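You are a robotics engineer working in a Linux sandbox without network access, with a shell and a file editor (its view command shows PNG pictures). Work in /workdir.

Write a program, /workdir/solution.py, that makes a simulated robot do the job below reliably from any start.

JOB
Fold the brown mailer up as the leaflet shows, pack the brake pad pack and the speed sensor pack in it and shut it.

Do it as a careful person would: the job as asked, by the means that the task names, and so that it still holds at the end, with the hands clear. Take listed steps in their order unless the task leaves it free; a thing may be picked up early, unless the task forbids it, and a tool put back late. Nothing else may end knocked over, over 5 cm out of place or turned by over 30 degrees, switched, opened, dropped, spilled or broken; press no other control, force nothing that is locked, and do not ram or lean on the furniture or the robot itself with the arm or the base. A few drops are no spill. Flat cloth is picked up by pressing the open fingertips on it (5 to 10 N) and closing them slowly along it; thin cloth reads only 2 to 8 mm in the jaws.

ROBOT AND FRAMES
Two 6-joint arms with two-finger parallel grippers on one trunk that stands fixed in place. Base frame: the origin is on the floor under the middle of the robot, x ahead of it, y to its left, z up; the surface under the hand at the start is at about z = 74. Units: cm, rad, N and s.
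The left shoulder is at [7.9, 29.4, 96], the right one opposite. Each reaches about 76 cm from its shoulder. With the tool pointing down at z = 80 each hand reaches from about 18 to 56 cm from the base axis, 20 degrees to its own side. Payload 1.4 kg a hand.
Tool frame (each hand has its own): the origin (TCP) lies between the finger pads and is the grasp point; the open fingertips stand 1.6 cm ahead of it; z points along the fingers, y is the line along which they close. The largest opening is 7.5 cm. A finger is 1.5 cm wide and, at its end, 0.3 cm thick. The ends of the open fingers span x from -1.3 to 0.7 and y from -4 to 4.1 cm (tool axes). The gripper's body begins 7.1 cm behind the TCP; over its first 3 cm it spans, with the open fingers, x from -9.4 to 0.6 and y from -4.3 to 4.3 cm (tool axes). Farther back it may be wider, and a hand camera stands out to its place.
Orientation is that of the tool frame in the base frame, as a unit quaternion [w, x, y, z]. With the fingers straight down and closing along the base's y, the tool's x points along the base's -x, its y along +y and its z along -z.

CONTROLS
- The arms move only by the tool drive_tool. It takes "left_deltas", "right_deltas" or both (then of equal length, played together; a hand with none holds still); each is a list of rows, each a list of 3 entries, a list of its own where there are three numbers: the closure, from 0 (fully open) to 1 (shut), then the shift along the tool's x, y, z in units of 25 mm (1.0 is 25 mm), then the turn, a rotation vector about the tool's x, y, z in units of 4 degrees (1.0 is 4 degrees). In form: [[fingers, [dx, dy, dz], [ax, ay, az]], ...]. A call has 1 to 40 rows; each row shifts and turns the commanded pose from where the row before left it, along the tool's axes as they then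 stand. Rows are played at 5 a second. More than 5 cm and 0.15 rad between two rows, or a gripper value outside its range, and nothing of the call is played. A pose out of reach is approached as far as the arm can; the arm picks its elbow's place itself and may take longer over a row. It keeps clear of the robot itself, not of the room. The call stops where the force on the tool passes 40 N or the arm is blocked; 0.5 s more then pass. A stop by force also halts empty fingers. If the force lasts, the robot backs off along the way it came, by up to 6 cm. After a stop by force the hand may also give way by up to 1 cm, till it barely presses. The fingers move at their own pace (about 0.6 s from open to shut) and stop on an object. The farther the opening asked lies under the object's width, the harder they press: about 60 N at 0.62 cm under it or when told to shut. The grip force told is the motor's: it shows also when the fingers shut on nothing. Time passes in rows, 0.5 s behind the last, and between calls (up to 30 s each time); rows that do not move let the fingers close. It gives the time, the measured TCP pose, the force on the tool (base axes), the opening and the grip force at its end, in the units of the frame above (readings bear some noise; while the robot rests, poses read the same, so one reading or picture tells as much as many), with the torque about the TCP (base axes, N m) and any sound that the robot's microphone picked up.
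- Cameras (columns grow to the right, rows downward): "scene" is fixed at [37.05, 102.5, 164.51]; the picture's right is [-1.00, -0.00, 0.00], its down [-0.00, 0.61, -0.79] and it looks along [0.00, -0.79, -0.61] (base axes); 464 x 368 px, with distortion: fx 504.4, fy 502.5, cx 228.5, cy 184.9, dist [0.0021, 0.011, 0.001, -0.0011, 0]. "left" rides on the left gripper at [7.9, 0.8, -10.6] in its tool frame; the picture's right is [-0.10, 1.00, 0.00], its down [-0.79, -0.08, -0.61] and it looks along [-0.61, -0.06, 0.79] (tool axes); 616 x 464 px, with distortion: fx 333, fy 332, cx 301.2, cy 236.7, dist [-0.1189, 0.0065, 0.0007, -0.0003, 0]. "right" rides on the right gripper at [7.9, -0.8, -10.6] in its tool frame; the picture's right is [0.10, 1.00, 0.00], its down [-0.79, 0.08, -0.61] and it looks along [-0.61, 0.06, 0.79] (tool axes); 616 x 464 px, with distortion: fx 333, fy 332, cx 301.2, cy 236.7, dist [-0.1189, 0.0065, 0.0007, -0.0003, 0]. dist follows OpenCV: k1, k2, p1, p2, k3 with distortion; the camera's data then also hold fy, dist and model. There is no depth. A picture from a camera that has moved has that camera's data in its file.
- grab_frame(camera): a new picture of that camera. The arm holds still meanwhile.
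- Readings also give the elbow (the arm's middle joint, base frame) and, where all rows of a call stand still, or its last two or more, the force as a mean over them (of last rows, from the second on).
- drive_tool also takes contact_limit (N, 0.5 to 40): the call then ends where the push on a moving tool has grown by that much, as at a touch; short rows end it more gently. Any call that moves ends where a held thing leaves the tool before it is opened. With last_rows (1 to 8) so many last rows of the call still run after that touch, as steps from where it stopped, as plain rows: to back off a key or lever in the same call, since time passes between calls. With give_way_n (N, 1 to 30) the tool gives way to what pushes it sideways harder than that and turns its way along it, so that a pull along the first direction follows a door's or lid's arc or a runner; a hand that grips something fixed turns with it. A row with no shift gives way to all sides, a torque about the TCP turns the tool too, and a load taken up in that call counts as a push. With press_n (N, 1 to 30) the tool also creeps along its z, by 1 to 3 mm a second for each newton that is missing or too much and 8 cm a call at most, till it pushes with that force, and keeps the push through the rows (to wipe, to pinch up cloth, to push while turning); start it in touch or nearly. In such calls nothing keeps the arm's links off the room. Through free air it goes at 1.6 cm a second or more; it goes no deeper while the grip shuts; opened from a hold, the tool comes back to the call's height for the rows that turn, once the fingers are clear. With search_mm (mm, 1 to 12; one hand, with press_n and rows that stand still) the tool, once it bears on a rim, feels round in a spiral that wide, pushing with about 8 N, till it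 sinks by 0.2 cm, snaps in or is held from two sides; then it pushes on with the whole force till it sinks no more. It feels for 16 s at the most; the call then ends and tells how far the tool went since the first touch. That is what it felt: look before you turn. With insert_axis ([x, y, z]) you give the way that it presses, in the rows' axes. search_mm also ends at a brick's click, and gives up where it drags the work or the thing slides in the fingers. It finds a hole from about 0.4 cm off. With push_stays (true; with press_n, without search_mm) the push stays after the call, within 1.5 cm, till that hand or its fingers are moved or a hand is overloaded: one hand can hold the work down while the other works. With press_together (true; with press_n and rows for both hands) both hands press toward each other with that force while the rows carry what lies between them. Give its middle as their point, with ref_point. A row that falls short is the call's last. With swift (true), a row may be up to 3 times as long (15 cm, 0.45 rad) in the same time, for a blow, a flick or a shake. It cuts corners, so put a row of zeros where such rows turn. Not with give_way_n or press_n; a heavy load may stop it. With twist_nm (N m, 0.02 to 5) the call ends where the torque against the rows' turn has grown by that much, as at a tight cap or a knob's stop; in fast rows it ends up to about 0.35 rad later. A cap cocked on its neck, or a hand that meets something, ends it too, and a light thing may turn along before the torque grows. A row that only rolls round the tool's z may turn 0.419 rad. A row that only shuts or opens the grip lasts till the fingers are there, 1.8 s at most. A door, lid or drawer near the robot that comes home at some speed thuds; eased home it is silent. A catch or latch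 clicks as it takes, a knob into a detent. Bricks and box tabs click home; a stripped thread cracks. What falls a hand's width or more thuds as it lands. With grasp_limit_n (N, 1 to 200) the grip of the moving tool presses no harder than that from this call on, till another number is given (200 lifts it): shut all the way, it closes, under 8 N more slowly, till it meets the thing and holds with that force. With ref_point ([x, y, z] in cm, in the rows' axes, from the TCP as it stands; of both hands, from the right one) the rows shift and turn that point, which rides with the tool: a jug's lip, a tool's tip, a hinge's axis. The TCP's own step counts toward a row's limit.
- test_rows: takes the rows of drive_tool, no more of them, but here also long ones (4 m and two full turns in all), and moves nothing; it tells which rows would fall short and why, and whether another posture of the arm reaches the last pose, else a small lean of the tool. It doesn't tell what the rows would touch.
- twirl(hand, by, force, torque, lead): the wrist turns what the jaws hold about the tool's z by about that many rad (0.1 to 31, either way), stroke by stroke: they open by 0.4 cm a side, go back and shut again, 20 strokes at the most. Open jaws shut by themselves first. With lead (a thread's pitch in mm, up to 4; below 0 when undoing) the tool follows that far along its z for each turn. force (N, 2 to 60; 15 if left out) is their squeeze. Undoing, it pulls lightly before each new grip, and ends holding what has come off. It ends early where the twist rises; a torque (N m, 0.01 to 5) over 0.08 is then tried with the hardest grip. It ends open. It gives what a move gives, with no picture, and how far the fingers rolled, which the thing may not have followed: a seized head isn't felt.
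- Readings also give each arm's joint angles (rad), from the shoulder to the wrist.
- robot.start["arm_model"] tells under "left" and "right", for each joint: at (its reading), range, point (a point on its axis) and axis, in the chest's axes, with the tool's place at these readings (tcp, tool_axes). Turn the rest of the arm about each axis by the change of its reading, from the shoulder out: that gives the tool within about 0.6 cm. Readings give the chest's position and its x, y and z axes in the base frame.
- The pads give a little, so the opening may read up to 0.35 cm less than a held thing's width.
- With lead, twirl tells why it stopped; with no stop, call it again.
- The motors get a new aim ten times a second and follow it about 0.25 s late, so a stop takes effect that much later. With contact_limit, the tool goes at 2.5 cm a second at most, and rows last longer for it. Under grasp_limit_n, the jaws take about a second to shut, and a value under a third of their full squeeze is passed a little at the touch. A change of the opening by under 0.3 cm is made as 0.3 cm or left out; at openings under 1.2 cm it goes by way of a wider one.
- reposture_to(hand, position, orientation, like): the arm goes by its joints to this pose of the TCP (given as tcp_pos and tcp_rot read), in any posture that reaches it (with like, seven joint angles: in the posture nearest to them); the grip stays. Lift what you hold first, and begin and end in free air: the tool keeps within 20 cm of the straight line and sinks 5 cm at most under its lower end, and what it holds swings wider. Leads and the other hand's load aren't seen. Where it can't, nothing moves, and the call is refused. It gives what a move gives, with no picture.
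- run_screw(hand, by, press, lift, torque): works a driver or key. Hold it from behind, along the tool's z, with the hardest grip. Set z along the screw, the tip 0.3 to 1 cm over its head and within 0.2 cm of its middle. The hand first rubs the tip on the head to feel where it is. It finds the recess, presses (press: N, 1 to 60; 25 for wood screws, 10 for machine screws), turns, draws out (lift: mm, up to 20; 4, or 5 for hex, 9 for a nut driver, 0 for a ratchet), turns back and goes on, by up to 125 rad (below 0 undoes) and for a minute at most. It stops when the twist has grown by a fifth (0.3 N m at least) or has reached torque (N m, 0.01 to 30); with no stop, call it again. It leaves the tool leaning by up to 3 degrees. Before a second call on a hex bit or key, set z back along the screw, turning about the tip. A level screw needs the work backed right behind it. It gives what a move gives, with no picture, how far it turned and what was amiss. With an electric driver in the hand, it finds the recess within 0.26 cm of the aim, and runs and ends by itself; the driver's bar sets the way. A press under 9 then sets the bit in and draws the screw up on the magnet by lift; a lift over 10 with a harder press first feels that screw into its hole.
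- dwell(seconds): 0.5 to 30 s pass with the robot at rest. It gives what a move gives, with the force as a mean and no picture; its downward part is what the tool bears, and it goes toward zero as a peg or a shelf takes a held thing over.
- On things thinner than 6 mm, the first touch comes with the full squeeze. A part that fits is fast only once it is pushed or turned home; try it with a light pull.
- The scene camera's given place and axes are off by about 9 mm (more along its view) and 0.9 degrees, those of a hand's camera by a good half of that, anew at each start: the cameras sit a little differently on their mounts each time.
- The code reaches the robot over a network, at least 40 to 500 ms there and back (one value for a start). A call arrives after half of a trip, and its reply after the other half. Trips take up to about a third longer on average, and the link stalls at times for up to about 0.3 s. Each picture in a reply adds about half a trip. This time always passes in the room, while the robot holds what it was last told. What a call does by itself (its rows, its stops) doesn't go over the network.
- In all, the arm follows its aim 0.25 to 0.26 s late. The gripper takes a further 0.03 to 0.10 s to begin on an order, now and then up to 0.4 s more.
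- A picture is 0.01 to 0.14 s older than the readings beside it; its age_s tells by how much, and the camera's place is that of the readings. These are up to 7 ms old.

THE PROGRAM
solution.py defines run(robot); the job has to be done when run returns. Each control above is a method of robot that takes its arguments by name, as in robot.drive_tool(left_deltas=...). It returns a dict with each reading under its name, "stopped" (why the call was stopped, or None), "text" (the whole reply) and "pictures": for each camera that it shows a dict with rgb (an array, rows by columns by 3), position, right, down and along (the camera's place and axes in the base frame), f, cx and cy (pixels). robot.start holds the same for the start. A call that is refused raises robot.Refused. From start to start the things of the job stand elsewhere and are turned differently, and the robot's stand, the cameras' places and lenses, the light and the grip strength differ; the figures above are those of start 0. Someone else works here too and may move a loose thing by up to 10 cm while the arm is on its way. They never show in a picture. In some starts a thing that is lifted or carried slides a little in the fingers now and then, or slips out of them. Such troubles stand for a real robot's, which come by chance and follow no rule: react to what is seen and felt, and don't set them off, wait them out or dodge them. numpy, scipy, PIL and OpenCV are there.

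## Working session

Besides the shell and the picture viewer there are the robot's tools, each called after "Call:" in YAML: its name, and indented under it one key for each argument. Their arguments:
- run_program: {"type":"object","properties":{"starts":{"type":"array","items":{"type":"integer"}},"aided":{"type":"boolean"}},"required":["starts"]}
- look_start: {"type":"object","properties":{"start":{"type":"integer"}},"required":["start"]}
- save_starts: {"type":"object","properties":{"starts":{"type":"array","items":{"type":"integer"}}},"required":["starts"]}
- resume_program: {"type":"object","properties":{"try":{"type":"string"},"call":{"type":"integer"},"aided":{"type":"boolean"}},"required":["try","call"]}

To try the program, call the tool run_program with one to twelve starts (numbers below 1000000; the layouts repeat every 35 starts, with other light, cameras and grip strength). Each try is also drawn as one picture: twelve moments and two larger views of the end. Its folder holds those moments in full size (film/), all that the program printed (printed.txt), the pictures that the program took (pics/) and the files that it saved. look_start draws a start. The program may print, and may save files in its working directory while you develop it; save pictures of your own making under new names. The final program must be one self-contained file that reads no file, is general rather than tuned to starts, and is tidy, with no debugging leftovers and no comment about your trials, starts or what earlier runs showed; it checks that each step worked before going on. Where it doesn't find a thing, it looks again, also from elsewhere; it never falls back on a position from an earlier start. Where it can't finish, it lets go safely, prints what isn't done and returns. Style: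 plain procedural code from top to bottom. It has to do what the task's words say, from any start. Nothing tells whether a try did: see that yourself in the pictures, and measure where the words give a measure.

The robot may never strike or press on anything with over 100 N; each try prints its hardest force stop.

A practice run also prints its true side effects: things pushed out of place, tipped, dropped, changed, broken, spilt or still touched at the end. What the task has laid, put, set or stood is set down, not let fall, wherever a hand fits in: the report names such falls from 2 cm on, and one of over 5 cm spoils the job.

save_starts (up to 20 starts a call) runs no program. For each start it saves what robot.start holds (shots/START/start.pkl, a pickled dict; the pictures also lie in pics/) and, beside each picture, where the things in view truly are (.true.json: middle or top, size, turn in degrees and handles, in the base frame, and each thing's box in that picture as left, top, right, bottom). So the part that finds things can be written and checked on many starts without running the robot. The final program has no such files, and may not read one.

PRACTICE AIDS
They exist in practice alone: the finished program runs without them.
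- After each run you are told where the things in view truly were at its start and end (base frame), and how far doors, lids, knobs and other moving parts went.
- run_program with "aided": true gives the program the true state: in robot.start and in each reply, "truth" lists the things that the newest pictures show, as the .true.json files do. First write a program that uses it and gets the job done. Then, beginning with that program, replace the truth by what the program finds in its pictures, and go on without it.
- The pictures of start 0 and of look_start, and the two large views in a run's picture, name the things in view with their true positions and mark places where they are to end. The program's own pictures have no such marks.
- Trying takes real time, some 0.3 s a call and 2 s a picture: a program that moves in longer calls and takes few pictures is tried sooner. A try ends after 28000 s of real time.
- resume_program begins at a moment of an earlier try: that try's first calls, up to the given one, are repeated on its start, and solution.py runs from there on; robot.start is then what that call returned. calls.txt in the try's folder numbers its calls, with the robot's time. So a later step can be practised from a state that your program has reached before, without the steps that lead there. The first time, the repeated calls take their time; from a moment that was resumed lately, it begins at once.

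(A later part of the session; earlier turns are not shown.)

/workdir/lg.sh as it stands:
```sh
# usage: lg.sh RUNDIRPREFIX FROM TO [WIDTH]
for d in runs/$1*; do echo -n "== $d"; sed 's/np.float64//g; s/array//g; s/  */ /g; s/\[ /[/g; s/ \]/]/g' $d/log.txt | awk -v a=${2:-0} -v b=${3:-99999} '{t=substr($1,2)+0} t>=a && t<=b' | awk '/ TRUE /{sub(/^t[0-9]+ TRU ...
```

```bash
cd /workdir; cat src/j_place.py src/k_fold.py
```

```text
# ---------------------------------------------------------------- where the mailer is folded

def corners_of(box, folds):
    R, t = placed(box, folds)
    return np.concatenate([np.c_[panel["corners"], 0 * panel["limits"]] @ R[k].T + t[k] for k, panel in enumerate(PANELS.values())])


def cleared(box):
    """A pose of the mailer, shifted as far as it takes to keep it off other things."""
    for _ in range(12):
        corners = corners_of(box, S["folds"])
        gaps = gap_to_things(corners)
        if gaps.min() > 1.5:
            break
        box = box + np.r_[unit(box[:2] - corners[gaps.argmin(), :2]), 0]
    return box


def change_to(goal):
    return np.r_[goal[:2] - S["box"][:2], wrap(goal[2] - S["box"][2])]


def near_to(goal, slack):
    return np.linalg.norm(change_to(goal) * [1, 1, 0.35]) < slack


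def passage(change, count, pivot=(0, 0, 0)):
    """The mailer's poses on its way through a change of place and heading, turning about a point of its own."""
    def swing(heading):
        return np.r_[(turn("z", heading) @ pivot)[:2], 0]

    start = S["box"]
    first, last = start + swing(start[2]), start + change + swing(start[2] + change[2])
    poses = [first + (last - first) * t for t in np.linspace(0, 1, count)]
    return [start] + [cleared(pose - swing(pose[2])) for pose in poses[1:]]


def walls_can_rise(box):
    """Whether the hands have room to raise the first walls of the blank at a pose."""
    kept = S["box"], S["packs"]
    S["box"], S["packs"] = box, {}
    plans = plan_walls()
    S["box"], S["packs"] = kept
    return bool(plans) and min(plan["score"] for plan in plans) > 0.55


MIDDLE = np.array([0, 6.0, 0])


def choose_places():
    """Picks the pose for the blank's first folds and the place for all the rest, and notes the room that these need."""
    places = GRID[(GRID[..., 0] > 37) & (GRID[..., 0] < 52) & (np.abs(GRID[..., 1]) < 25)][:, :2]
    inside, apart = S["inside"][cell(places)], S["apart"][cell(places)]
    cost = np.abs(places[:, 0] - 42) / 2 + np.abs(places[:, 1]) / 6 + np.maximum(12 - inside, 0) + np.maximum(17 - apart, 0) / 2
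    S["home"], trials = np.r_[places[cost.argmin()], -90], []
    for (x, y), room in zip(places, inside):
        for side in (1, -1) if x % 2 == y % 2 == 0 else ():
            box = np.array([x, y, 90 + 58 * side + 1.15 * y])
            crowded = max(2.5 - gap_to_things(corners_of(box, FLAT)).min(), 0) + max(15 - room, 0)
            effort = np.abs(change_to(box) * [0.05, 0.05, 0.02]).sum() + np.linalg.norm(box[:2] - S["home"][:2]) / 5
            trials.append((crowded + effort + max(-side * y, 0) / 3, *box))
    for _, *box in sorted(trials)[:40:2]:
        if walls_can_rise(np.array(box)):
            middles = [pose[:2] + (turn("z", pose[2]) @ MIDDLE)[:2] for pose in passage(change_to(np.array(box)), 9, MIDDLE)]
            S["needed"] = middles[2:] + [S["home"][:2] + [0, y] for y in (-3, 3)]
            return np.array(box)
    raise Hitch("could not find room to fold the mailer")


SPOTS = np.array([(x * side, y, 0) for x, y in ((18, 0), (12, 0), (11, 8), (11, -8), (5, -8), (4, 3), (9, 17), (4, 24), (3, 14)) for side in (1, -1)], float)


def plan_drag(poses):
    """Where two fingertips press on the blank to take it through some poses; or None."""
    places = np.array([origin + SPOTS @ B.T for origin, B in map(box_frame, poses)])
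    borne, options = S["inside"][cell(places)].min(0) > 2.5, []
    across = places[..., 1].mean(0) - places[:, borne, 1].mean()
    for hand in HANDS:
        options.append(holds([(*spot, abs(SIDE[hand] * y - 13) / 40) for spot, y in zip(SPOTS[borne], across[borne]) if SIDE[hand] * y > 4], (0, 15, 28)))
    way = [stop([0, 0, 0.3], force=-7 * UP, box=pose, touch=ALL) for pose in poses]
    plan = all(options) and best_plan(way, options[0], way, options[1], hands=["left"])
    return plan if plan and plan["score"] > 0.2 else None


def drag_blank(goal):
    """Two fingertips press on the blank and slide it toward a pose, as far as they can in one stroke."""
    change = change_to(goal)
    shares = [(shift, min(turning, 75 / max(abs(change[2]), 1))) for shift in (1, 0.6, 0.3, 0) for turning in (1, 0.6, 0.3, 0.15, 0)]
    for shift, turning in sorted(shares, key=lambda s: np.abs(change * [1 - s[0], 1 - s[0], 0.3 - 0.3 * s[1]]).sum())[:-1]:
        poses = passage(change * [shift, shift, turning], 6, MIDDLE)
        plan = plan_drag(poses)
        if plan:
            break
    else:
        raise Hitch("the hands cannot both reach the blank")
    dev_plan(plan)
    plans, aims = (plan, plan["other"]), {}
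    for plan in plans:
        approach(plan, stop([0, 0, 5]))
    for plan in plans:
        go(plan, [stop([0, 0, 1.2]), stop([0, 0, 0.3], step=0.3), stop([0, 0, 0.3], force=-7 * UP)])
    rows = int(np.abs(change * [shift, shift, 0.3 * turning]).sum() / 5) + 2
    for plan in plans:
        way = in_room(plan, [stop([0, 0, 0.3], box=pose, rows=rows) for pose in poses])
        for before, after in zip(way[:-1], way[1:]):
            step = after["tip"] - before["tip"]
            after["force"] = np.r_[4.2 * step / (np.linalg.norm(step) + 0.2) - 7 * UP, 0, 0, 0]
        aims[plan["hand"]] = against_friction(plan["hand"], route_through(plan["hand"], way[1:]))
    play(aims)
    S["box"] = poses[-1]
    for hand in HANDS:
        let_go(hand)


# ---------------------------------------------------------------- the front and the back wall

LIMIT = 118.0
FRONT_GRIP = [0, -7.8, MID]


def front_lift_way():
    """One pad presses against the front wall's edge and takes it up, about the back crease."""
    inward, gape = np.array([0, 1.0, 0]), 3.2
    edge, across = np.array([0, -11.37, 0]), inward * np.cos(0.2) + UP * np.sin(0.2)
    pad, more = edge + gape / 2 * across, dict(opening=gape, grip=ALL, under=("back", "base"))
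    way = [stop(pad - 0.9 * inward + 3 * UP, **more), stop(pad - 0.6 * inward + 0.7 * UP, exact=0.12, **more),
           stop(pad - 0.6 * inward, step=0.3, **more), stop(pad - 0.6 * inward, force=-6 * UP, pause=0.2, **more),
           stop(pad, force=6 * inward - 4 * UP, step=0.2, pause=0.5, **more), stop(pad, force=12 * inward - 3 * UP, pause=0.5, **more)]
    for angle, push, lift in ((4, 12, 0.5), (8, 12, 1), (13, 12, 1.6), (20, 12, 2), (30, 12, 2), (41, 12, 2), (52, 12, 2),
                              (40, 6, 1), (28, 0, 0)):
        folds = {"base": angle, "back": angle, "front": 4.3 * lift}
        force = turn("x", -angle) @ [0, push, lift]
        way.append(stop(on_panel("front", edge, dict(FLAT, **folds)) + pad - edge, force=force, step=0.4 + angle / 80, folds=folds, **more))
        if push == 12:
            way[-1].update(pause=0.2, near=2.0)
    way.append(stop(way[-1]["tip"] - 2 * inward + UP, folds=folds, **more))
    return way, straddles(across, range(-30, 31, 10))


def on_front(base, back, front, down=0.0, ahead=0.0):
    """The stop of a hand that grips the front wall."""
    return riding("front", FRONT_GRIP, {"base": base, "back": back, "front": front}, force=turn("x", -base) @ [0, 0, ahead] - down * UP,
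                  grip=ALL, under=("back", "base"), step=1.2)


def walls_way(raised):
    """The raised front wall is gripped, swung over the back crease and back, and then folded over its own."""
    R, folds = turn("x", -max(35, raised)), {"base": raised, "back": raised}
    middle = on_panel("front", [0, -9.6, MID], dict(FLAT, **folds))
    more = dict(opening=5.0, under=("back", "base"), folds=folds)
    reach = [stop(middle - 4 * R[:, 1], R, **more), stop(middle + 1.8 * R[:, 1], R, exact=0.15, grip=ALL, **more)]
    reach.append(dict(reach[-1], opening=0.0, rows=4, exact=0, pause=0.2))
    held = [on_front(a, a, f, ahead=2) for a, f in ((20, 15), (40, 5), (60, 0)) if a > raised - 8] + [on_front(76, 76, 0, 4, 4.5), on_front(88, 88, 0, 15, 4.5)]
    swing = [on_front(a, a, f, 15, push) for a, f, push in ((97, 5, 2), (108, 8, -1), (LIMIT, 8, -4))]
    swing += [on_front(100, 100, 0, 8), on_front(82, 82, 0, 4), on_front(66, 66, 0, 2), on_front(45, 66, 5), on_front(22, 66, 20),
              on_front(0, 66, 45, 4)] + [on_front(0, 66, a, 6) for a in (70, 95, LIMIT)]
    swing[2]["pause"] = swing[-1]["pause"] = 1.5
    return reach + held, swing + [on_front(0, 66, 92, 4), on_front(0, 66, 68)]


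def plan_walls():
    """The plans for the swing, with the hand that holds the back wall down, and for the first lift; or None."""
    (lift, straddling), (held, swing) = front_lift_way(), walls_way(18)
    plan = best_plan(held + swing, shifted(grips([0, 1], range(-40, 41, 10)), [(x, 0, 0, abs(x) / 30) for x in (-3, 0, 3)]),
                     holding_way(held), holds([(x, y, 0, abs(abs(x) - 3) / 30) for x in (-5, -3, 3, 5) for y in (8.4, 9.2)]))
    first = plan and best_plan(lift, shifted(straddling, [(plan["other"]["shift"][0], 0, 0, 0)]), holding_way(lift),
                               [(plan["other"]["axes"], 0, plan["other"]["shift"])], hands=[plan["hand"]])
    return first and (plan, first)


def raise_walls():
    plans = plan_walls()
    if not plans:
        raise Hitch("the hands find no room for this")
    plan, first = plans
    dev_plan(plan)
    hand, lift = plan["hand"], front_lift_way()[0]
    press(plan["other"], 20)
    for _ in range(4):
        if S["folds"]["base"] <= 9:
            approach(first, lift[0])
            if not move(hand, in_room(first, lift[1:])):
                let_go(hand, 3.3)
            S["folds"].update(base=18, back=18)
        travel(hand, in_room(plan, walls_way(S["folds"]["base"])[0])[0])
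        if observe({("base", "back"): range(0, 61, 3)}, 0.5) and S["folds"]["base"] > 9:
            break
    else:
        raise Hitch("the front wall's edge does not come up")
    held, swing = walls_way(S["folds"]["base"])
    go(plan, held)
    S["folds"].update(held[-1]["folds"])
    let_go(OTHER[hand])
    withdraw([OTHER[hand]])
    S["folds"].update(swing[-1]["folds"])
    go(plan, swing)
    let_go(hand, 4)


def over_front(front, height, **more):
    return riding("front", [0, FRONT_GRIP[1] - height, MID], {"front": front}, grip=("front",), **more)


def gripping_front(height=0.0):
    front = S["folds"]["front"]
    return [over_front(front, height + 6, opening=4), over_front(front, height, opening=4, exact=0.15), over_front(front, height, rows=4, pause=0.2)]


def carry_box(goal):
    """Takes the front wall and slides the mailer toward a pose, as far as one grip allows."""
    release()
    front, options = S["folds"]["front"], shifted(grips([0, 1], range(-40, 41, 10)), [(x, 0, 0, abs(x) / 30) for x in (-4, 0, 4)])
    for share in (1, 0.7, 0.5, 0.3):
        poses = passage(share * change_to(goal), 7)
        way = [over_front(front, 0.3, box=pose) for pose in poses[1:]] + [over_front(front, 0, box=poses[-1], exact=0.15)]
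        way += [over_front(front, 0, box=poses[-1], opening=4, pause=0.2), over_front(front, 6, box=poses[-1], opening=4)]
        plan = best_plan(gripping_front() + way, options)
        if plan and plan["score"] > 0.3:
            break
    if not plan:
        raise Hitch("no hand reaches the front wall")
    dev_plan(plan)
    follow(plan, gripping_front())
    S["box"] = poses[-1]
    go(plan, way)


def pushing(name, spot, angle, force=0.0, **more):
    """The stop of a closed fingertip on a panel's outer face."""
    s = riding(name, np.r_[spot, -0.35], {name: angle})
    return stop(s["tip"], force=force * s["R"][:, 2], folds={name: angle}, touch=(name,), **dict(dict(step=1.2), **more))


def overbend_front(side):
    """A fingertip presses the front wall far over, so that it springs back upright."""
    now, spot, out = S["folds"]["front"], [5.0 * side, -10.2], np.array([0, -1.0, 0])
    first, lead = pushing("front", spot, now)["tip"], {"front": max(now, 70)}
    way = [stop(first + 5 * out + 3 * UP, folds=lead), stop(first + 1.2 * out, folds=lead, touch=("front",))]
    way += [pushing("front", spot, a, f, step=0.8) for a, f in ((78, 3), (95, 5), (110, 6), (125, 6), (138, 7))]
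    way.append(pushing("front", spot, 150, 13, pause=2))
    way += [pushing("front", spot, a) for a in (135, 115, 98, 84)]
    way.append(stop(way[-1]["tip"] + 5 * out + 2 * UP, folds={"front": 85}))
    spots = [(side * x, y, 0, abs(x - 12) / 30) for x in (8, 12, 14, 17) for y in (0, 3.5)]
    under = [dict(s, under=["base"] + [panel + mark for panel in ("outer", "top", "inner") for mark in "+-"]) for s in way]
    plan = choose([dict(s, sway=0.0) for s in way], pokes(-out, range(-60, 61, 20), (25, 35, 45, 55), 40), holding_way(under), holds(spots))
    press(plan["other"], 22)
    follow(plan, way)
    S["folds"].update({"front": 85, "front ear+": -8, "front ear-": -8})
    let_go(plan["other"]["hand"])


# ---------------------------------------------------------------- the ears and the side walls

UPRIGHT = 88.0


def hold_stop(front=UPRIGHT, down=12.0, **more):
    return over_front(front, 0, force=-down * UP, **more)


def release():
    """The hand that holds the front wall lets it spring back gently and goes away."""
    hold = S.pop("hold", None)
    if hold:
        rest = hold["rest"]
        go(hold, [hold_stop(rest + 2, 0), over_front(rest + 2, 0, opening=4, pause=0.2), over_front(rest, 6, opening=4)])
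        S["folds"]["front"] = rest
    withdraw()


def while_held(way, options, side):
    """Plans a way for one hand while the other holds the front wall upright, and has it take that hold."""
    hold, holding = S.get("hold"), [dict(hold_stop(), folds=s.get("folds", {})) for s in way]
    plan = hold and best_plan(way, options, holding, [(hold["axes"], 0, hold["shift"])], hands=[OTHER[hold["hand"]]])
    if plan and plan["score"] > 0.15:
        dev_plan(plan)
        return plan
    release()
    rest = S["folds"]["front"]
    choices = shifted(grips([0, 1], range(-40, 41, 10), -25 * side), [(-side * x, 0, 0, (6 - x) / 20) for x in (6, 3)])
    plan = choose(way, options, holding + gripping_front(), choices)
    follow(plan["other"], gripping_front() + [hold_stop(rest), hold_stop()])
    S["hold"] = dict(plan["other"], rest=rest)
    S["folds"]["front"] = UPRIGHT
    return plan


def fold_ear(name):
    """A fingertip pushes an ear round into the box, so far that it springs back square."""
    side, end = (1 if "+" in name else -1), (1 if "back" in name else -1)
    now, spot = S["folds"][name], [12.6 * side, end * (8.5 + np.clip((65 - S["folds"][name.split()[0]]) / 18, 0, 1.2))]

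    def at(angle, force=0.0, **more):
        s = pushing(name, spot, angle, force * (0.3 + angle / 230))
        return dict(s, R=turn("z", -side * end * 0.25 * (angle - 90)), **more)

    behind, away = at(now - 38, folds={}, touch=()), np.array([side, 0.4 * end, 0.7])
    way = [dict(behind, tip=behind["tip"] + d * away) for d in (6, 3, 0)] + [at(a, 2.2 + 0.4 * end) for a in np.linspace(now + 10, 160 + 4 * end, 7)]
    way[3]["grip"] = way[4]["grip"] = (name,)
    way[-1]["pause"] = 2.0
    way += [at(125), at(100), at(78, folds={name: 90})]
    way.append(dict(way[-1], tip=way[-1]["tip"] + [5 * side, 0, 4]))
    follow(while_held(way, pokes([-side, 0], range(-50, 51, 10), (25, 35, 45, 55), 40, 15), side), way)
    S["folds"][name] = 90


def flap_stop(side, x, z, tilt, opening, angles, push=(0, 0), **more):
    """A stop, by its outer fingertip, of a hand that leans out over a side flap and closes across it."""
    R, names = turn("y", tilt * side), [name + MARK[side] for name in ("outer", "top", "inner")]
    folds = dict(zip(names, angles))
    for ear in ("front ear" + MARK[side], "back ear" + MARK[side]):
        folds[ear] = max(S["folds"][ear], angles[0])
        if angles[0] > 80:
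            names.append(ear)
    return stop([x * side, 0, z] - R[:, 0] * side * opening / 2, R, opening, [push[0] * side, 0, push[1]], folds=folds, grip=names, **more)


def raise_side(side):
    """The box is lifted for a finger to get under a side flap, which it then swings up."""
    def wedge(x, z, angle, force=0.0, **more):
        a = np.radians(angle)
        return flap_stop(side, x, z, 52, 0, (angle, 0, 0), push=(-force * np.sin(a), force * np.cos(a)), **more)

    under = [wedge(26, 4, 0), wedge(23, 1.2, 0), wedge(18.8, 1.2, 0, exact=0.3)]
    swing = [wedge(*at, step=1) for at in ((17, 3.2, 35, 2), (14.5, 4, 52, 3), (12, 4.4, 66, 4))]
    swing += [wedge(10.2, 4.6, 83, 5, step=1, pause=2), wedge(12, 4.4, 66), wedge(15, 4, 52), wedge(23, 5, 50)]
    plan = while_held(under + swing, straddles([1, 0, 0], range(-40, 41, 10)), side)
    follow(plan, under[:2])
    go(S["hold"], [hold_stop(down=0), hold_stop(down=0, box=np.r_[S["box"], 4.5])])
    go(plan, under[2:])
    go(S["hold"], [hold_stop(down=0, exact=0.15), hold_stop()])
    go(plan, swing)
    S["folds"]["outer" + MARK[side]] = 45


def on_ear(side, back, out=0.0, down=0.0, **more):
    name = "back ear" + MARK[side]
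    return riding(name, [side * (11.2 + out), 7.9 + out, MID], {"back": back}, force=[0, 0, -down, 0, -0.02 * side * down, 0],
                  grip=(name,), sway=0.03, **more)


def on_wall(side, out=0.0, down=0.0, **more):
    names = [name + MARK[side] for name in ("outer", "top", "inner", "front ear", "back ear")]
    return stop([8.98 * side, -0.5 * out, 3 + out], force=[0, 0, -down, 0, -0.02 * side * down, 0], grip=names, sway=0.03, **more)


def rolled(side):
    return S["folds"]["top" + MARK[side]] + S["folds"]["inner" + MARK[side]] > 165 and S["folds"]["outer" + MARK[side]] > 83


def squeezing(side, z, opening, down=0.0):
    return flap_stop(side, 9.4, z, 0, opening, (90, 85, 95), push=(-1.5, -down), step=0.3, pause=0.4)


def leading(side, angle, opening, push=0.0):
    """The inner fingertip stays on one spot of a side flap while it swings up."""
    a, tilt = np.radians(angle), np.radians(58)
    x, z = 9.45 + 9.8 * np.cos(a) + opening * np.cos(tilt), 9.8 * np.sin(a) - opening * np.sin(tilt)
    folds = [max(angle + 8, S["folds"]["outer" + MARK[side]])] + [S["folds"][name + MARK[side]] for name in ("top", "inner")]
    return flap_stop(side, x, z, 58, opening, folds, push=(-push, 0), step=0.8)


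def seat_tabs(plan, side):
    """The rolled wall is stroked downward under a light pinch, until its tabs click into their slots."""
    for gap, first in ((1.0, 1.0), (0.92, 0.5), (0.9, 0.9), (1.0, 0.5)):
        for way in ([(3.0, first, 0)], [(0.9, gap, 4)], [(0.9, gap, 8)], [(1.0, 1.4, 0), (3.0, 1.4, 0)]):
            if not S["clicks"]:
                go(plan, [squeezing(side, *at) for at in way])
    let_go(plan["hand"], 3.0)


def steady_across(side, way, options):
    """Plans a way at one side wall while the other hand holds the box by the far side, and has it take that hold."""
    back = S["folds"]["back"]
    if rolled(-side):
        reach = [on_wall(-side, 6, opening=4), on_wall(-side, opening=4, exact=0.15), on_wall(-side, rows=4, pause=0.2)]
        held, choices = [on_wall(-side, down=14)] * 2, options
    else:
        reach = [on_ear(-side, back, 5.5, opening=3), on_ear(-side, back, opening=3, exact=0.15), on_ear(-side, back, rows=4, pause=0.2)]
        held = [on_ear(-side, angle, down=down) for angle, down in ((back, 6), (max(back, 79), 12), (87, 12))]
        choices = shifted(grips([0, -1], [side * p for p in range(25, 61, 5)], side * 30), [(0, 0, 0, 0)])
    plan = choose([dict(s, folds=dict(s["folds"], back=max(back, 88)), sway=0.06) for s in way], options, held[-1:] * len(way) + reach, choices)
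    follow(plan["other"], reach + held[:-1])
    S["folds"].update(held[-2].get("folds", {}))
    return plan, held[-1:]


def roll_side(side):
    """One finger pushes the outer wall upright while the other takes the inner wall over its top and down."""
    release()
    flap = [name + MARK[side] for name in ("outer", "top", "inner")]
    if rolled(side):
        lead = [dict(squeezing(side, z, 3.0), force=np.zeros(6), step=1, exact=exact) for z, exact in ((9, 0), (7, 0.2))]
        roll = [dict(squeezing(side, 3.0, 3.0), force=np.zeros(6), step=1)]
    else:
        first = leading(side, S["folds"][flap[0]] - 17, 2.0)
        lead = [dict(first, tip=first["tip"] + [6 * side, 0, 2]), first]
        lead += [leading(side, *at) for at in ((45, 4, 0.5), (60, 5.5, 1), (75, 6.6, 1.5), (88, 7.2, 2)) if at[0] > S["folds"][flap[0]] - 10]
        roll = [flap_stop(side, x, z, tilt, w, angles, push=(-f, -d), step=0.8, exact=0.3, mend=2.0) for x, z, tilt, w, angles, f, d in (
            (11.3, 3.3, 58, 7, (90, 20, 12), 1, 0), (9.7, 3.0, 57, 6.5, (90, 35, 20), 1.5, 0.5), (9.6, 3.0, 45, 5.8, (90, 60, 20), 2, 1),
            (9.6, 3.0, 32, 5.1, (90, 85, 20), 2.5, 1), (9.55, 2.8, 16, 4.3, (90, 95, 35), 2.5, 1), (9.5, 2.3, 2, 3.3, (90, 95, 55), 2.5, 1))]
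    options = shifted(straddles([1, 0, 0], range(-45, 46, 5)), [(0, -y, 0, y / 20) for y in (0, 1)])
    plan, upright = steady_across(side, lead + roll + [squeezing(side, 1.5, 1.7, 12)], options)
    follow(plan, lead)
    go(plan["other"], upright)
    go(plan, roll)
    S["clicks"] = 0
    go(plan, [squeezing(side, z, w, down) for z, w, down in ((2.4, 2.5, 0), (2.7, 1.9, -2), (3.0, 1.4, -3))])
    seat_tabs(plan, side)
    let_go(plan["other"]["hand"], 3.5)
    S["folds"].update(zip(flap, (90, 82, 98) if S["clicks"] else (55, 50, 40)), back=87)
```

```bash
cd /workdir; cat src/l_lid.py src/m_job.py src/x_dev.py
```

```text
# ---------------------------------------------------------------- the lid

PALM = 8.7
PINCHED = 132


def while_steadied(side, way, options):
    """One hand takes the front wall on one side, slides the box home and holds it down, while the other goes a way."""
    home, holder, reach = S["home"], "right" if side > 0 else "left", [dict(s, sway=0.0) for s in gripping_front(1)]
    held = over_front(S["folds"]["front"], 1, force=-12 * UP, box=home, sway=0.0)
    choices = shifted(grips([0, 1], range(-60, 61, 10), 25 * side), [(side * x, 0, 0, 0) for x in (2, 4, 6)])
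    plan = choose([dict(s, box=home) for s in way], options, [held] * len(way) + reach, choices, hands=[OTHER[holder]])
    follow(plan["other"], reach)
    S["box"] = home.copy()
    go(plan["other"], [dict(held, force=held["force"] / 6, exact=0.3), held])
    follow(plan, way)
    let_go(holder, 3.5)


def at_wing(side, angle, opening, lid=0.0, push=0.0, out=0.0, **more):
    """The stop of a hand that has one fingertip on a wing's outer face and the other behind the lid."""
    name = "wing" + MARK[side]
    x, _, z = on_panel(name, [11.6 * side, 0, 0], dict(FLAT, **{name: angle}))
    folds = {name: np.clip(angle, S["folds"][name] * (angle < 90), 172), "lid": S["folds"]["lid"] + lid}
    force = push * np.array([-side * np.sin(np.radians(angle)), -np.cos(np.radians(angle)), 0])
    return riding("lid", [x + side * out, 17.0, z - opening / 2], folds, opening=opening, force=force, grip=(name, "lid"), sway=0.03, **more)


def fold_wing(side):
    """A wing is swept round and pinched nearly flat on the lid, so that it springs back square."""
    name = "wing" + MARK[side]
    now = S["folds"][name]
    behind = [dict(at_wing(side, now - 30, 3.0, out=out, exact=0.3 * (out == 0)), grip=()) for out in (6, 0)]
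    stiff = max(1 - now / 80, 0) * (1, 0.75, 1.2)[S["attempt"] % 3]
    sweep = [at_wing(side, angle, opening, stiff * lid, stiff * push, step=0.6, exact=0.25, mend=2.5) for angle, opening, lid, push in (
        (20, 3, 11, 1), (38, 3.6, 15, 1.3), (56, 4.4, 14, 1.5), (80, 5.2, 7, 2), (105, 5.2, 0, 3), (130, 4.2, 0, 3)) if angle > now + 5]
    pinch = [at_wing(side, 148, 2.2, step=0.6), at_wing(side, 161, 1.35 if now < 70 else 1.2, step=0.6, pause=3)]
    leave = [at_wing(side, a, w, step=1) for a, w in ((140, 3.6), (110, 5.2), (85, 5.2))] + [at_wing(side, 85, 5.2, out=5)]
    leave = [dict(s, folds={name: max(s["folds"][name], 96)}) for s in leave]
    options = shifted(grips([-side, 0], [side * p for p in range(10, 71, 10)], 35 * side), [(0, 0, 0, 0)])
    while_steadied(-side, behind + sweep + pinch + leave, options)
    S["folds"][name] = 95


def crease_tuck():
    """The tuck is gripped and bent forward as far as the wrist goes."""
    def at(tuck, out=0.0, **more):
        return riding("tuck", [0, 23.9 + out, MID], {"tuck": tuck}, force=[0, (tuck - now) / 50, 0], grip=("tuck", "lid"), sway=0.03, **more)

    now = S["folds"]["tuck"]
    way = [at(now, 6, opening=4), at(now, opening=4, exact=0.2), at(now, rows=4, pause=0.2)] + [at(a) for a in np.linspace(now, 78, 5)[1:]]
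    way += [dict(s, force=np.zeros(6)) for s in (at(42), at(42, opening=4, pause=0.2), at(42, 6, opening=4))]
    while_steadied(1 if S["home"][1] > 0 else -1, way, shifted(grips([0, -1], range(-60, 61, 10)), [(x, 0, 0, abs(x) / 30) for x in (-4, 0, 4)]))
    S["folds"]["tuck"] = 38


def palm_tuck():
    """The open hand comes down over the lid, and its palm presses the tuck's edge down."""
    def at(tuck, lean, force=0.0, up=0.0, **more):
        folds, R = {"tuck": tuck, "lid": 0.0}, turn("x", lean)
        edge = on_panel("tuck", [0, 27.5, 0], dict(S["folds"], **folds))
        return stop(edge + R @ [0, 1.7, up - PALM], R, JAW, -force * R[:, 2], 0.8, folds=folds, clasp=("tuck", "lid"), sway=0.03, **more)

    now = S["folds"]["tuck"]
    way = [at(now, 32, up=PALM + 1), at(now, 20, up=4.5), at(now, 12, up=1, exact=0.3)]
    way += [at(*a) for a in ((60, 14, 2), (80, 24, 3.8), (100, 29, 4.2)) if a[0] > now]
    way += [at(119, 29, 8, pause=1), at(95, 27, 2), at(68, 20, up=0.5), at(68, 32, up=PALM + 1)]
    follow(choose(way, shifted(straddles([0, 1, 0], [0]), [(x, 0, 0, abs(x) / 30) for x in range(-8, 9, 2)])), way)
    S["folds"]["tuck"] = 63


def over_lid(name, spot, lid, tuck, lean, gape, force=0.0, **more):
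    """The stop of a hand that straddles the crease between lid and tuck, with one fingertip on one of them, so far from that crease."""
    R, way = turn("x", lean), 1 if name == "tuck" else -1
    tip = on_panel(name, [0, 22.43 + way * spot, 0], dict(S["folds"], lid=lid, tuck=tuck)) + way * gape / 2 * R[:, 1]
    return stop(tip, R, gape, -force * R[:, 2], folds={"lid": lid, "tuck": tuck}, grip=("lid", "tuck"), sway=0.0, **dict(dict(step=0.8), **more))


def swing_lid():
    """The lid and the tuck are pinched to a V and swung down until the tuck is in the box; one finger then presses the lid home."""
    now, tuck = S["folds"]["lid"], S["folds"]["tuck"]
    lid, first = max(now, 14), over_lid("tuck", 3.0, now, tuck, max(now - 3, 11), 4.6)
    way = [dict(first, tip=first["tip"] + up * first["R"][:, 2], exact=exact) for up, exact in ((4, 0), (0.6, 0.2))]
    way += [over_lid("tuck", 3.0, (now + lid) / 2, (tuck + 117) / 2, lid - 3, 4.6, 1.6), over_lid("tuck", 3.0, lid, 117, lid - 3, 4.2, 3.2, exact=0.2, mend=2),
            over_lid("tuck", 2.9, lid, PINCHED, lid - 3, 2.7, 3, step=0.4, exact=0.2, mend=2)]
    way += [over_lid("tuck", 2.9, a, PINCHED, a - 8 - a / 12, 2.7, 1, exact=0.3, mend=2) for a in (30, 44, 56, 66, 74) if a > lid + 6]
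    way += [over_lid("lid", 2.0, *at, step=0.3, exact=0.25) for at in ((77, 118, 46, 2.8, 1), (78, 102, 31, 3.0, 2), (80, 100, 18, 4.5, 3))]
    way += [over_lid("lid", 2.2, *at, step=0.3) for at in ((84, 100, 11, 6.5, 5), (90, 95, 6, 6.5, 8))]
    way += [over_lid("lid", 2.2, 91, 95, 6, 6.5, 14, pause=2.0), over_lid("lid", 2.2, 88, 95, 6, 6.5, step=0.3)]
    way.append(dict(way[-1], tip=way[-1]["tip"] + 7 * UP, step=1.5))
    follow(choose(way, shifted(straddles([0, 1, 0], range(-30, 31, 10)), [(x, 0, 0, abs(x) / 20) for x in (-2, 0, 2)])), way)
    S["folds"].update(lid=90, tuck=90)


def press_lid():
    """A closed hand presses the lid home."""
    def at(lid, force=0.0, up=0.0, **more):
        folds = {"lid": lid, "tuck": 100}
        return stop(on_panel("lid", [0, 20.6, -0.3], dict(S["folds"], **folds)) + up * UP, force=-force * UP, folds=folds,
                    touch=("lid", "tuck"), sway=0.0, **more)

    now = min(S["folds"]["lid"], 80)
    way = [at(now, up=4), at(now, up=0.7, exact=0.3), at(82, 3, step=0.5), at(89, 6, step=0.3), at(91, 14, pause=1.0), at(88, step=0.3),
           at(now, up=4, step=0.6)]
    follow(choose(way, pokes([0, 1], (-60, -30, 0, 30, 60), (0, 15, 30), 10)), way)
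    S["folds"].update(lid=90, tuck=90)


# ---------------------------------------------------------------- the job

def fold(name):
    return S["folds"][name]


def bring_home(slack):
    achieve("bring the box home", lambda: near_to(S["home"], slack), lambda: carry_box(S["home"]), tries=6)


def bend(what, name, least, step, most=130):
    """Works on one crease until it rests at some least angle."""
    def from_home():
        if S["attempt"]:
            attempt = S["attempt"]
            bring_home(1.5)
            S["attempt"] = attempt
        step()

    achieve(what, lambda: fold(name) >= least, from_home, {name: range(0, most + 1, 5)})


def lay_out():
    survey()
    first = choose_places()
    dev_note("places", first, S["home"])
    withdraw()
    for name in PACKS:
        achieve("set the %s aside" % name, lambda: name in S["packs"] and not in_the_way(S["packs"][name]["at"]), lambda: park(name))
    achieve("turn the blank", lambda: near_to(first, 4) and walls_can_rise(S["box"]), lambda: drag_blank(first), tries=10)
    track(views_round(5))


def fold_front_and_back():
    shapes = [(share * angle, angle) for share in (0, 1) for angle in range(0, 96, 5)]
    achieve("raise the front and back walls", lambda: min(fold("front"), fold("back")) - fold("base") > 40, raise_walls,
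            {("base", "back"): shapes, "back": (), "front": range(0, 96, 5)})
    bring_home(2.5)
    bend("stand the front wall up", "front", 78, lambda: overbend_front(1))


def fold_ears():
    bring_home(3.5)
    for name in ("back ear+", "front ear+", "back ear-", "front ear-"):
        bend("fold the " + name[:-1], name, 78, lambda: fold_ear(name))


def lift_flap(side, least):
    bend("raise a side wall", "outer" + MARK[side], least, lambda: raise_side(side), 90)


def lock_side(side):
    def step():
        bring_home(2.5)
        lift_flap(side, 30)
        roll_side(side)

    flap = tuple(name + MARK[side] for name in ("outer", "top", "inner"))
    shapes = [(90, 82, 98), (90, 70, 108)] + [(a, b, c) for a in (40, 55, 70, 85) for b in (5, 25, 45, 65) for c in (5, 25, 45, 65)]
    S["clicks"] = 0
    achieve("lock a side wall", lambda: S["clicks"] and rolled(side), step,
            {flap: shapes, **{name: () for name in flap}, "back": range(50, 95, 5), "wing" + MARK[side]: range(0, 80, 8)})
    fix({**dict(zip(flap, shapes[0])), "front ear" + MARK[side]: 90, "back ear" + MARK[side]: 90, "front": 89, "back": 90, "base": 0})


def fold_sides():
    for side in (-1, 1):
        lift_flap(side, 33)
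    for side in (1, -1):
        lock_side(side)


def pack_both():
    for name, side in ((BRAKE, -1), (SENSOR, 1)):
        achieve("pack the " + name, lambda: stowed(name), lambda: put_in(name, side), tries=6)
        S["packs"].pop(name)


def fold_lid():
    bend("crease the tuck", "tuck", 25, crease_tuck)
    bend("fold the tuck", "tuck", 50, palm_tuck)
    for side in (-1, 1):
        bend("fold a wing", "wing" + MARK[side], 84, lambda: fold_wing(side))


def shut_lid():
    def step():
        if fold("lid") > 72:
            return press_lid()
        if fold("lid") < 25:
            bring_home(2.0)
        swing_lid()

    shapes = [(lid, tuck) for lid in range(0, 66, 8) for tuck in (65, 80)] + [(lid, 178 - lid) for lid in range(70, 92, 3)]
    achieve("shut the lid", lambda: fold("lid") >= 87, step, {("lid", "tuck"): shapes, "lid": (), "tuck": ()}, tries=5)


STAGES = (lay_out, fold_front_and_back, fold_ears, fold_sides, pack_both, fold_lid, shut_lid)


def run(robot):
    set_up(robot)
    left = list(STAGES)
    try:
        while left:
            left[0]()
            left.pop(0)
    except (Hitch, robot.Refused) as hitch:
        print("Stopped: %s. Not done: %s." % (hitch, ", ".join(stage.__name__.replace("_", " ") for stage in left)))
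    for ending in (hands_off, withdraw) if left else (withdraw,):
        try:
            ending()
        except (Hitch, robot.Refused) as hitch:
            print("While taking the hands away: %s." % hitch)


import pickle, time, copy
np.set_printoptions(precision=1, suppress=True, linewidth=200)
NAMES={'front wall':'front','back wall':'back','lid':'lid','tuck flap':'tuck'}
for w,m in (('right','+'),('left','-')):
    NAMES.update({w+' front ear':'front ear'+m,w+' back ear':'back ear'+m,w+' lid wing':'wing'+m,w+' outer wall':'outer'+m,w+' wall top':'top'+m,w+' inner wall':'inner'+m})
DEV={'log':None,'adopt':False,'scene':False,'n':0}
def say(*a):
    line=' '.join(str(x) for x in ('t%.0f'%S['reply']['t'],)+a)
    if DEV['log']: DEV['log'].write(line+'\n'); DEV['log'].flush()
    else: print(line)
def dev_reply(reply):
    if reply['stopped'] or 'out of reach' in reply['text']:
        say('STOP',(reply['stopped'] or '').split(';')[0][11:90],[l[-110:] for l in reply['text'].split('\n') if 'reach' in l] or '')
        if 'left the tool' not in (reply['stopped'] or ''):
            h='left' if 'left hand' in (reply['stopped'] or '') else 'right'
            say('  at',h,pose_of(h)[0],to_mailer(pose_of(h)[0]),'q',S[h]['q'],'F',np.array(reply[h+'_wrist_force']),'want',S[h]['force'][:3],(reply['stopped'] or '')[85:300])
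    if reply.get('heard'): say('HEARD',reply['heard'])
def ang(R): return 'tilt%.0f az%.0f'%(np.degrees(np.arccos(np.clip(-R[2,2],-1,1))),np.degrees(np.arctan2(R[1,2],R[0,2])))
def dev_plan(p):
    o=p.get('other')
    if 'reply' in S: say('plan',p['hand'],'%.2f'%p['score'],p['shift'],ang(p['axes']),'| %s %s'%(o['shift'],ang(o['axes'])) if o and 'axes' in o else '')
def dev_travel(hand,n,m):
    if m<0: say('travel',hand,n,'%.2f'%m)
def dev_note(*a): say(*a)
def dev_step(what): mark(what)
def read_truth(r):
    return {t['name'].replace('brown mailer ','').replace('brown mailer','base'):t for t in r.get('truth') or []}
def rep(h,tag=''):
    o,B=box_frame(S['box']); a=S[h]
    say(tag,h[0],'tip',to_mailer(pose_of(h)[0]),'F',B.T@S['reply'][h+'_wrist_force'],'op',a['opening'],a['squeeze'],*(['model',B.T@reading(h),'q',a['q']] if S.get('model') else []))
def dev_stop(h,goal):
    if S.get('verbose') and S.get('only',h)==h:
        rep(h,'%s'%to_mailer(goal['tip']))
        if (S['verbose']>2 or S.get('cam')) and (goal.get('touch') or goal.get('grip')): peek(cams=S.get('cam',(h,)))
class Counted:
    def __init__(s,robot,n=0): s.r=robot; s.last=robot.start; s.n=n; s.start=robot.start; s.Refused=robot.Refused
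    def __getattr__(s,name):
        def call(**k):
            s.n+=1
            s.last=getattr(s.r,name)(**k)
            return s.last
        return call
def snapshot(): return copy.deepcopy({k:v for k,v in S.items() if k not in('robot','reply')})
def mark(tag):
    say('MARK',tag,'call',S['robot'].n)
    pickle.dump(snapshot(),open('state_%d.pkl'%S['robot'].n,'wb'))
def run_dir(run):
    import glob
    return glob.glob('/workdir/runs/%s'%(run if isinstance(run,str) else '%03d_*'%run))[0]
def resume(robot,run,call):
    S.clear(); S.update(pickle.load(open(run_dir(run)+'/state_%d.pkl'%call,'rb')))
    S['robot']=Counted(robot,call); S['reply']=dict(robot.start); S.setdefault('fixed',{}); S['attempt']=0; S['verbose']=0; S.pop('only',0); S.pop('cam',0); DEV['log']=open('log.txt','w')
    old={h:S[h]['q'].copy() for h in HANDS}; wait(0.5)
    if max(np.abs(old[h]-S[h]['q']).max() for h in HANDS)>.015: say('REPLAY DIFFERS',[(S[h]['q']-old[h])*1e3 for h in HANDS])
def begin(robot):
    set_up(Counted(robot)); DEV['log']=open('log.txt','w')
CENTRES={'base':(0,0),'lid':(0,16.94),'tuck':(0,24.97),'back':(0,8.55),'front':(0,-8.5)}
for s_,m in ((1,'+'),(-1,'-')): CENTRES.update({n+m:(s_*x,y) for n,(x,y) in {'wing':(10.31,17.04),'front ear':(11.47,-8.42),'back ear':(11.47,8.45),'outer':(12.22,0),'top':(15.46,0),'inner':(18.57,0)}.items()})
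def true_state(T,folds,box):
    folds=dict(folds); known={NAMES[n]:t['now'] for n,t in T.items() if n in NAMES}; folds.update(known)
    pts={NAMES.get(n,n):np.array(t['centre']) for n,t in T.items() if n in NAMES or n=='base'}
    free=[n for n in folds if n not in known]; x0=np.array([folds[n] for n in free])
    if 'base' in T: box=np.r_[T['base']['centre'][:2],box[2]+wrap(T['base']['yaw']-box[2])]
    def res(x):
        o,B=box_frame(x[:3]); pl=folded(dict(folds,**dict(zip(free,x[3:]))))
        return np.concatenate([o+B@(pl[n][0]@np.r_[CENTRES[n],MID]+pl[n][1])-p for n,p in pts.items()]+[(x[3:]-x0)*.002,(x[:3]-box)*.002])
    r=least_squares(res,np.r_[box,x0]); folds.update(zip(free,r.x[3:]))
    if abs(folds['base'])<.8: folds['base']=0.
    return r.x[:3],folds,np.abs(r.fun).max()
def short(n): return n.replace('front ear','fe').replace('back ear','be')
def show(folds): return ' '.join('%s=%.0f'%(short(n),a) for n,a in folds.items() if abs(a)>1.5)
def peek(tag='',cams=('scene',),quiet=False):
    T={}
    for c in cams: T.update(read_truth(S['robot'].grab_frame(camera=c)))
    box,folds,e=true_state(T,S['folds'],S['box'])
    if not quiet: say('  TRUE',tag,box,show({n+'?'*(n!='base' and n not in [NAMES.get(k) for k in T]):a for n,a in folds.items() if tag or abs(a-S.get('shown',FLAT)[n])>1.5}))
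    if not quiet: S['shown']={n:a if tag or abs(a-S.get('shown',FLAT)[n])>1.5 else S.get('shown',FLAT)[n] for n,a in folds.items()}
    return box,folds
_view_of=view_of
def view_of(hand,picture):
    raw=dict(hand=hand,picture=dict(picture,rgb=cv2.imencode('.png',np.asarray(picture['rgb']))[1]),arms={h:{k:S[h][k] for k in('q','lag','opening')} for h in HANDS},truth=getattr(S['robot'],'last',{}).get('truth'),t=S['reply']['t'],call=S['robot'].n)
    v=_view_of(hand,picture); v['raw']=raw; return v
def cook(raw):
    for h in HANDS: S[h].update(raw['arms'][h])
    v=_view_of(raw['hand'],dict(raw['picture'],rgb=cv2.imdecode(raw['picture']['rgb'],1))); v['raw']=raw; return v
def compare(T,worked=()):
    if not T: return ''
    box,folds,e=true_state(T,S['folds'],S['box']); known=[NAMES[n] for n in T if n in NAMES]+['base']; wk=[n for k in worked or () for n in np.atleast_1d(k)]
    d=S['box']-box; d[2]=wrap(d[2])
    return 'err%s %s'%(d,' '.join('%s=%.0f/%.0f'%(short(n),S['folds'][n],folds[n]) for n in known if abs(S['folds'][n]-folds[n])>3 or n in wk and len(wk)<5))
_track=track
def track(views,worked=None,stir=1.0):
    before=snapshot(); t0=time.process_time(); ok=_track(views,worked,stir); T={}
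    for v in views: T.update(read_truth(v['raw']))
    if DEV['scene']: T.update(read_truth(S['robot'].grab_frame(camera='scene')))
    if DEV['log']:
        for k in ('inside','apart'): before.pop(k)
        pickle.dump(dict(S=before,raws=[v['raw'] for v in views],worked=worked,stir=stir,T=T),open('obs_%04d.pkl'%S['robot'].n,'wb'))
    say(' obs%d'%S['robot'].n,''.join(v['hand'][0] for v in views),'%.2f'%S['share'],'' if ok else 'LOST',S['box'],compare(T,worked) or ' '.join('%s=%.0f'%(short(n),S['folds'][n]) for k in worked or () for n in np.atleast_1d(k)),'cpu%.0f'%(time.process_time()-t0) if time.process_time()-t0>2 else '')
    return ok
_note_pack=note_pack
def note_pack(name,views):
    ok=_note_pack(name,views); T={}
    for v in views: T.update(read_truth(v['raw']))
    p=S['packs'].get(name)
    say(' pack',name[:5],(p['at'],round(p['yaw']),p['size'][2],round(p['miss'],2)) if ok else 'LOST',(T[name]['centre'],T[name]['yaw']) if name in T else '')
    return ok
def stages(first,last=99):
    try:
        for st in STAGES[first:last+1]:
            st(); say('DONE',st.__name__,show(S['folds'])); mark(st.__name__)
    except Hitch as e:
        say('GAVE UP',e); print('GAVE UP',e); hands_off()
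    withdraw()
_print=print
def print(*a):
    _print(*a)
    if DEV['log']: say('!',*a)
def reading(h):
    a=S[h]; J=jacobian(h,a['q']); J[:3]/=100
    return np.linalg.solve(J.T,STIFFNESS*(a['aim']-a['q']))[:3]
```

```bash
cd /workdir; sh lg.sh 107_start1 0 9999 200 | tail -70
```

```text
t40 obs26 llllllrrrrrr 0.95 [49.7 -9.7 -114.7] err[-0.1 -0.2 -0.4] 
t40 pack brake (([41.2, 18.9, 73.9]), -9, (1.7), (0.36)) ([40.8, 19.3, 74.8], -9.0)
t40 pack speed (([54.8, -38.4, 73.8]), -1, (1.7), (0.47)) ([54.4, -38.2, 74.8], 180.0)
t40 places [44. 0. 148.] [42. 0. -90.]
t54 plan left 1.00 [0. -1. 0.] tilt0 az0 
t59 pack brake (([40.6, 9. , 73.8]), -7, (1.7), (0.33)) ([40.4, 9.8, 74.8], -4.0)
t59 ! set the brake pad pack aside: the pack has moved
t71 obs37 lr 0.94 [49.9 -9.8 -114.8] err[-0. -0.3 -0.5]  M37
t71 plan left 1.00 [0. -1. 0.] tilt2 az90 
t78 pack brake (([40.7, 9.5, 73.9]), -4, (1.7), (0.15)) ([40.4, 9.8, 74.8], -4.0)
t99 pack brake (([40.3, 42.1, 73.9]), 19, (1.7), (0.19)) ([39.5, 42.1, 74.8], 20.0)
t106 obs53 lr 0.93 [49.9 -9.8 -114.8] err[0.1 -0.3 -0.6]  M53
t106 plan right 1.00 [0. -1. 0.] tilt8 az90 
t114 pack speed (([54.6, -38.5, 73.9]), -1, (1.7), (0.14)) ([54.4, -38.2, 74.8], 180.0)
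t133 ! set the speed sensor pack aside: the right hand was held up
t143 obs72 lr 0.94 [50. -9.9 -114.8] err[0.1 -0.4 -0.5]  M72
t143 pack speed (([39.5, -41.6, 73.7]), -24, (1.7), (0.6)) ([39.3, -41.4, 74.8], 160.0)
t143 plan right 1.00 [0. -1. 0.] tilt2 az90 
t151 pack speed (([39.5, -41.7, 73.9]), 160, (1.7), (0.15)) ([39.3, -41.4, 74.8], 160.0)
t170 ! set the speed sensor pack aside: the right hand was held up
t180 obs94 lr 0.94 [50. -9.9 -114.8] err[0.2 -0.4 -0.6]  M94
t180 pack speed (([39.6, -41.7, 73.7]), 155, (1.7), (0.55)) ([39.3, -41.4, 74.8], 161.0)
t180 plan right 1.00 [0. -1. 0.] tilt10 az-90 
t189 pack speed (([39.3, -41.5, 73.9]), -19, (1.7), (0.13)) ([39.3, -41.4, 74.8], 161.0)
t202 ! set the speed sensor pack aside: the right hand was held up
t212 obs112 lr 0.93 [49.9 -9.9 -114.8] err[0.1 -0.4 -0.6]  M112
t212 pack speed (([40.1, -42.1, 73.8]), -24, (1.7), (0.5)) ([40.2, -41.9, 74.8], 161.0)
t212 plan right 1.00 [0. -1. 0.] tilt2 az90 
t220 pack speed (([40.4, -42.1, 73.9]), -20, (1.7), (0.15)) ([40.2, -41.9, 74.8], 161.0)
t244 pack speed (([40.4, -42.1, 73.9]), 160, (1.7), (0.15)) ([39.9, -41.5, 74.8], 161.0)
t251 obs136 lr 0.93 [49.9 -9.8 -114.8] err[0.1 -0.3 -0.6]  M136
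t251 plan left 1.00 [-5. -8. 0.] tilt15 az60 | [9. 17. 0.] tilt15 az120
t260 obs139 lr 0.89 [49.8 -9.9 -114.9] err[-0. -0.4 -0.7] 
t270 obs142 lr 0.88 [49.8 -9.8 -114.9] err[-0. -0.3 -0.7] 
t314 obs155 lr 0.94 [48.3 -2.9 -162.7] err[-0.1 -0.3 -0.7]  M155
t314 plan left 0.99 [11. -8. 0.] tilt0 az0 | [-9. 17. 0.] tilt15 az-150
t322 obs158 lr 0.90 [48.4 -2.9 -162.7] err[-0. -0.3 -0.6] 
t335 obs162 lr 0.85 [48.4 -2.9 -162.6] err[-0. -0.3 -0.5] 
t371 obs173 lr 0.92 [42.6 -0.9 -216.1] err[-0. -0.1 -0.3]  M173
t455 obs196 lllllrrrrr 0.93 [42.6 -0.9 -216.2] err[-0.1 -0.2 -0.4] 
t455 DONE lay_out tuck=2 M196
t455 plan left 1.00 [0. 0. 0.] tilt90 az120 | [-3. 9.2 0.] tilt28 az-60
t462 obs199 lr 0.87 [42.6 -0.9 -216.2] err[-0. -0.2 -0.4] 
t478 obs206 l 0.74 [42.6 -0.9 -215.9] err[-0. -0.2 -0.1] 
t512 obs224 l 0.76 [42.6 -0.9 -216.4] err[0. -0.2 -1.] back=16/17 base=17/17 
t560 obs242 lr 0.93 [42.6 -0.6 -216.] err[-0.1 0. -0.4] back=64/65 front=66/65 base=0/0  M242
t560 plan left 1.00 [0. 0. 0.] tilt90 az100 
t569 obs245 lr 0.92 [42.8 -0.9 -216.1] err[0. -0.3 -0.5] 
t597 obs261 lr 0.93 [42.3 -0.1 -127.1] err[-0.1 -0.3 -0.5]  M261
t597 plan left 1.00 [0. 0. 0.] tilt90 az100 
t609 obs265 lr 0.88 [42.2 -0. -127.3] err[-0.2 -0.2 -0.7] 
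t632 obs277 lr 0.92 [43. -1. -90.5] err[-0. -0.2 -0.5]  M277
t632 plan left 1.00 [0. 0. 0.] tilt25 az70 | [12. 3.5 0.] tilt40 az150
t645 obs280 lr 0.92 [43.1 -1. -90.2] err[0. -0.2 -0.2] 
t662 obs288 l 0.84 [43.4 -0.8 -90.7] err[0.3 -0.2 -0.6] 
t689 obs296 lr 0.86 [43.1 -0.8 -90.5] err[-0. -0.2 -0.3] fe+=-7/0 fe-=-7/0  M296
t689 plan left 0.93 [0. 0. 0.] tilt35 az30 | [12. 3.5 0.] tilt28 az180
t699 obs299 lr 0.85 [43.1 -0.9 -90.2] err[0. -0.3 -0.1] fe+=-7/0 
t711 obs303 l 0.77 [43.2 -0.9 -90.9] err[0.1 -0.4 -0.8] fe+=-6/0 fe-=-7/0 
t734 obs311 lr 0.88 [43.2 -0.9 -90.6] err[0. -0.3 -0.5] fe+=-7/0 fe-=-7/0  M311
t734 plan left 1.00 [0. 0. 0.] tilt35 az50 | [14. 3.5 0.] tilt40 az150
t747 obs314 lr 0.89 [43.2 -0.8 -90.4] err[0.1 -0.2 -0.2] fe+=-6/0 
t764 obs320 l 0.80 [43.2 -0.8 -90.4] err[-0. -0.3 -0.3] fe+=-6/0 fe-=-6/0 
t793 obs328 lr 0.91 [43.3 -0.7 -90.5] err[0.1 -0.2 -0.3] fe+=-6/0 fe-=-6/0  M328
t793 plan left 1.00 [0. 0. 0.] tilt25 az70 | [12. 0. 0.] tilt40 az180
t805 obs331 lr 0.85 [43.2 -0.7 -90.5] err[0.1 -0.1 -0.2] fe+=-6/0 fe-=-6/0 
t821 obs338 l 0.81 [43.2 -0.6 -91.2] err[0. -0.2 -0.9] fe+=-6/0 fe-=-6/0 
t849 obs346 lr 0.90 [43.2 -0.5 -90.7] err[0. -0.1 -0.4] fe+=-7/0 fe-=-6/0  M346
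t849 GAVE UP could not stand the front wall up
t849 ! GAVE UP could not stand the front wall up => end [43.2 -0.4 -90.3] front?=57 back?=63
```

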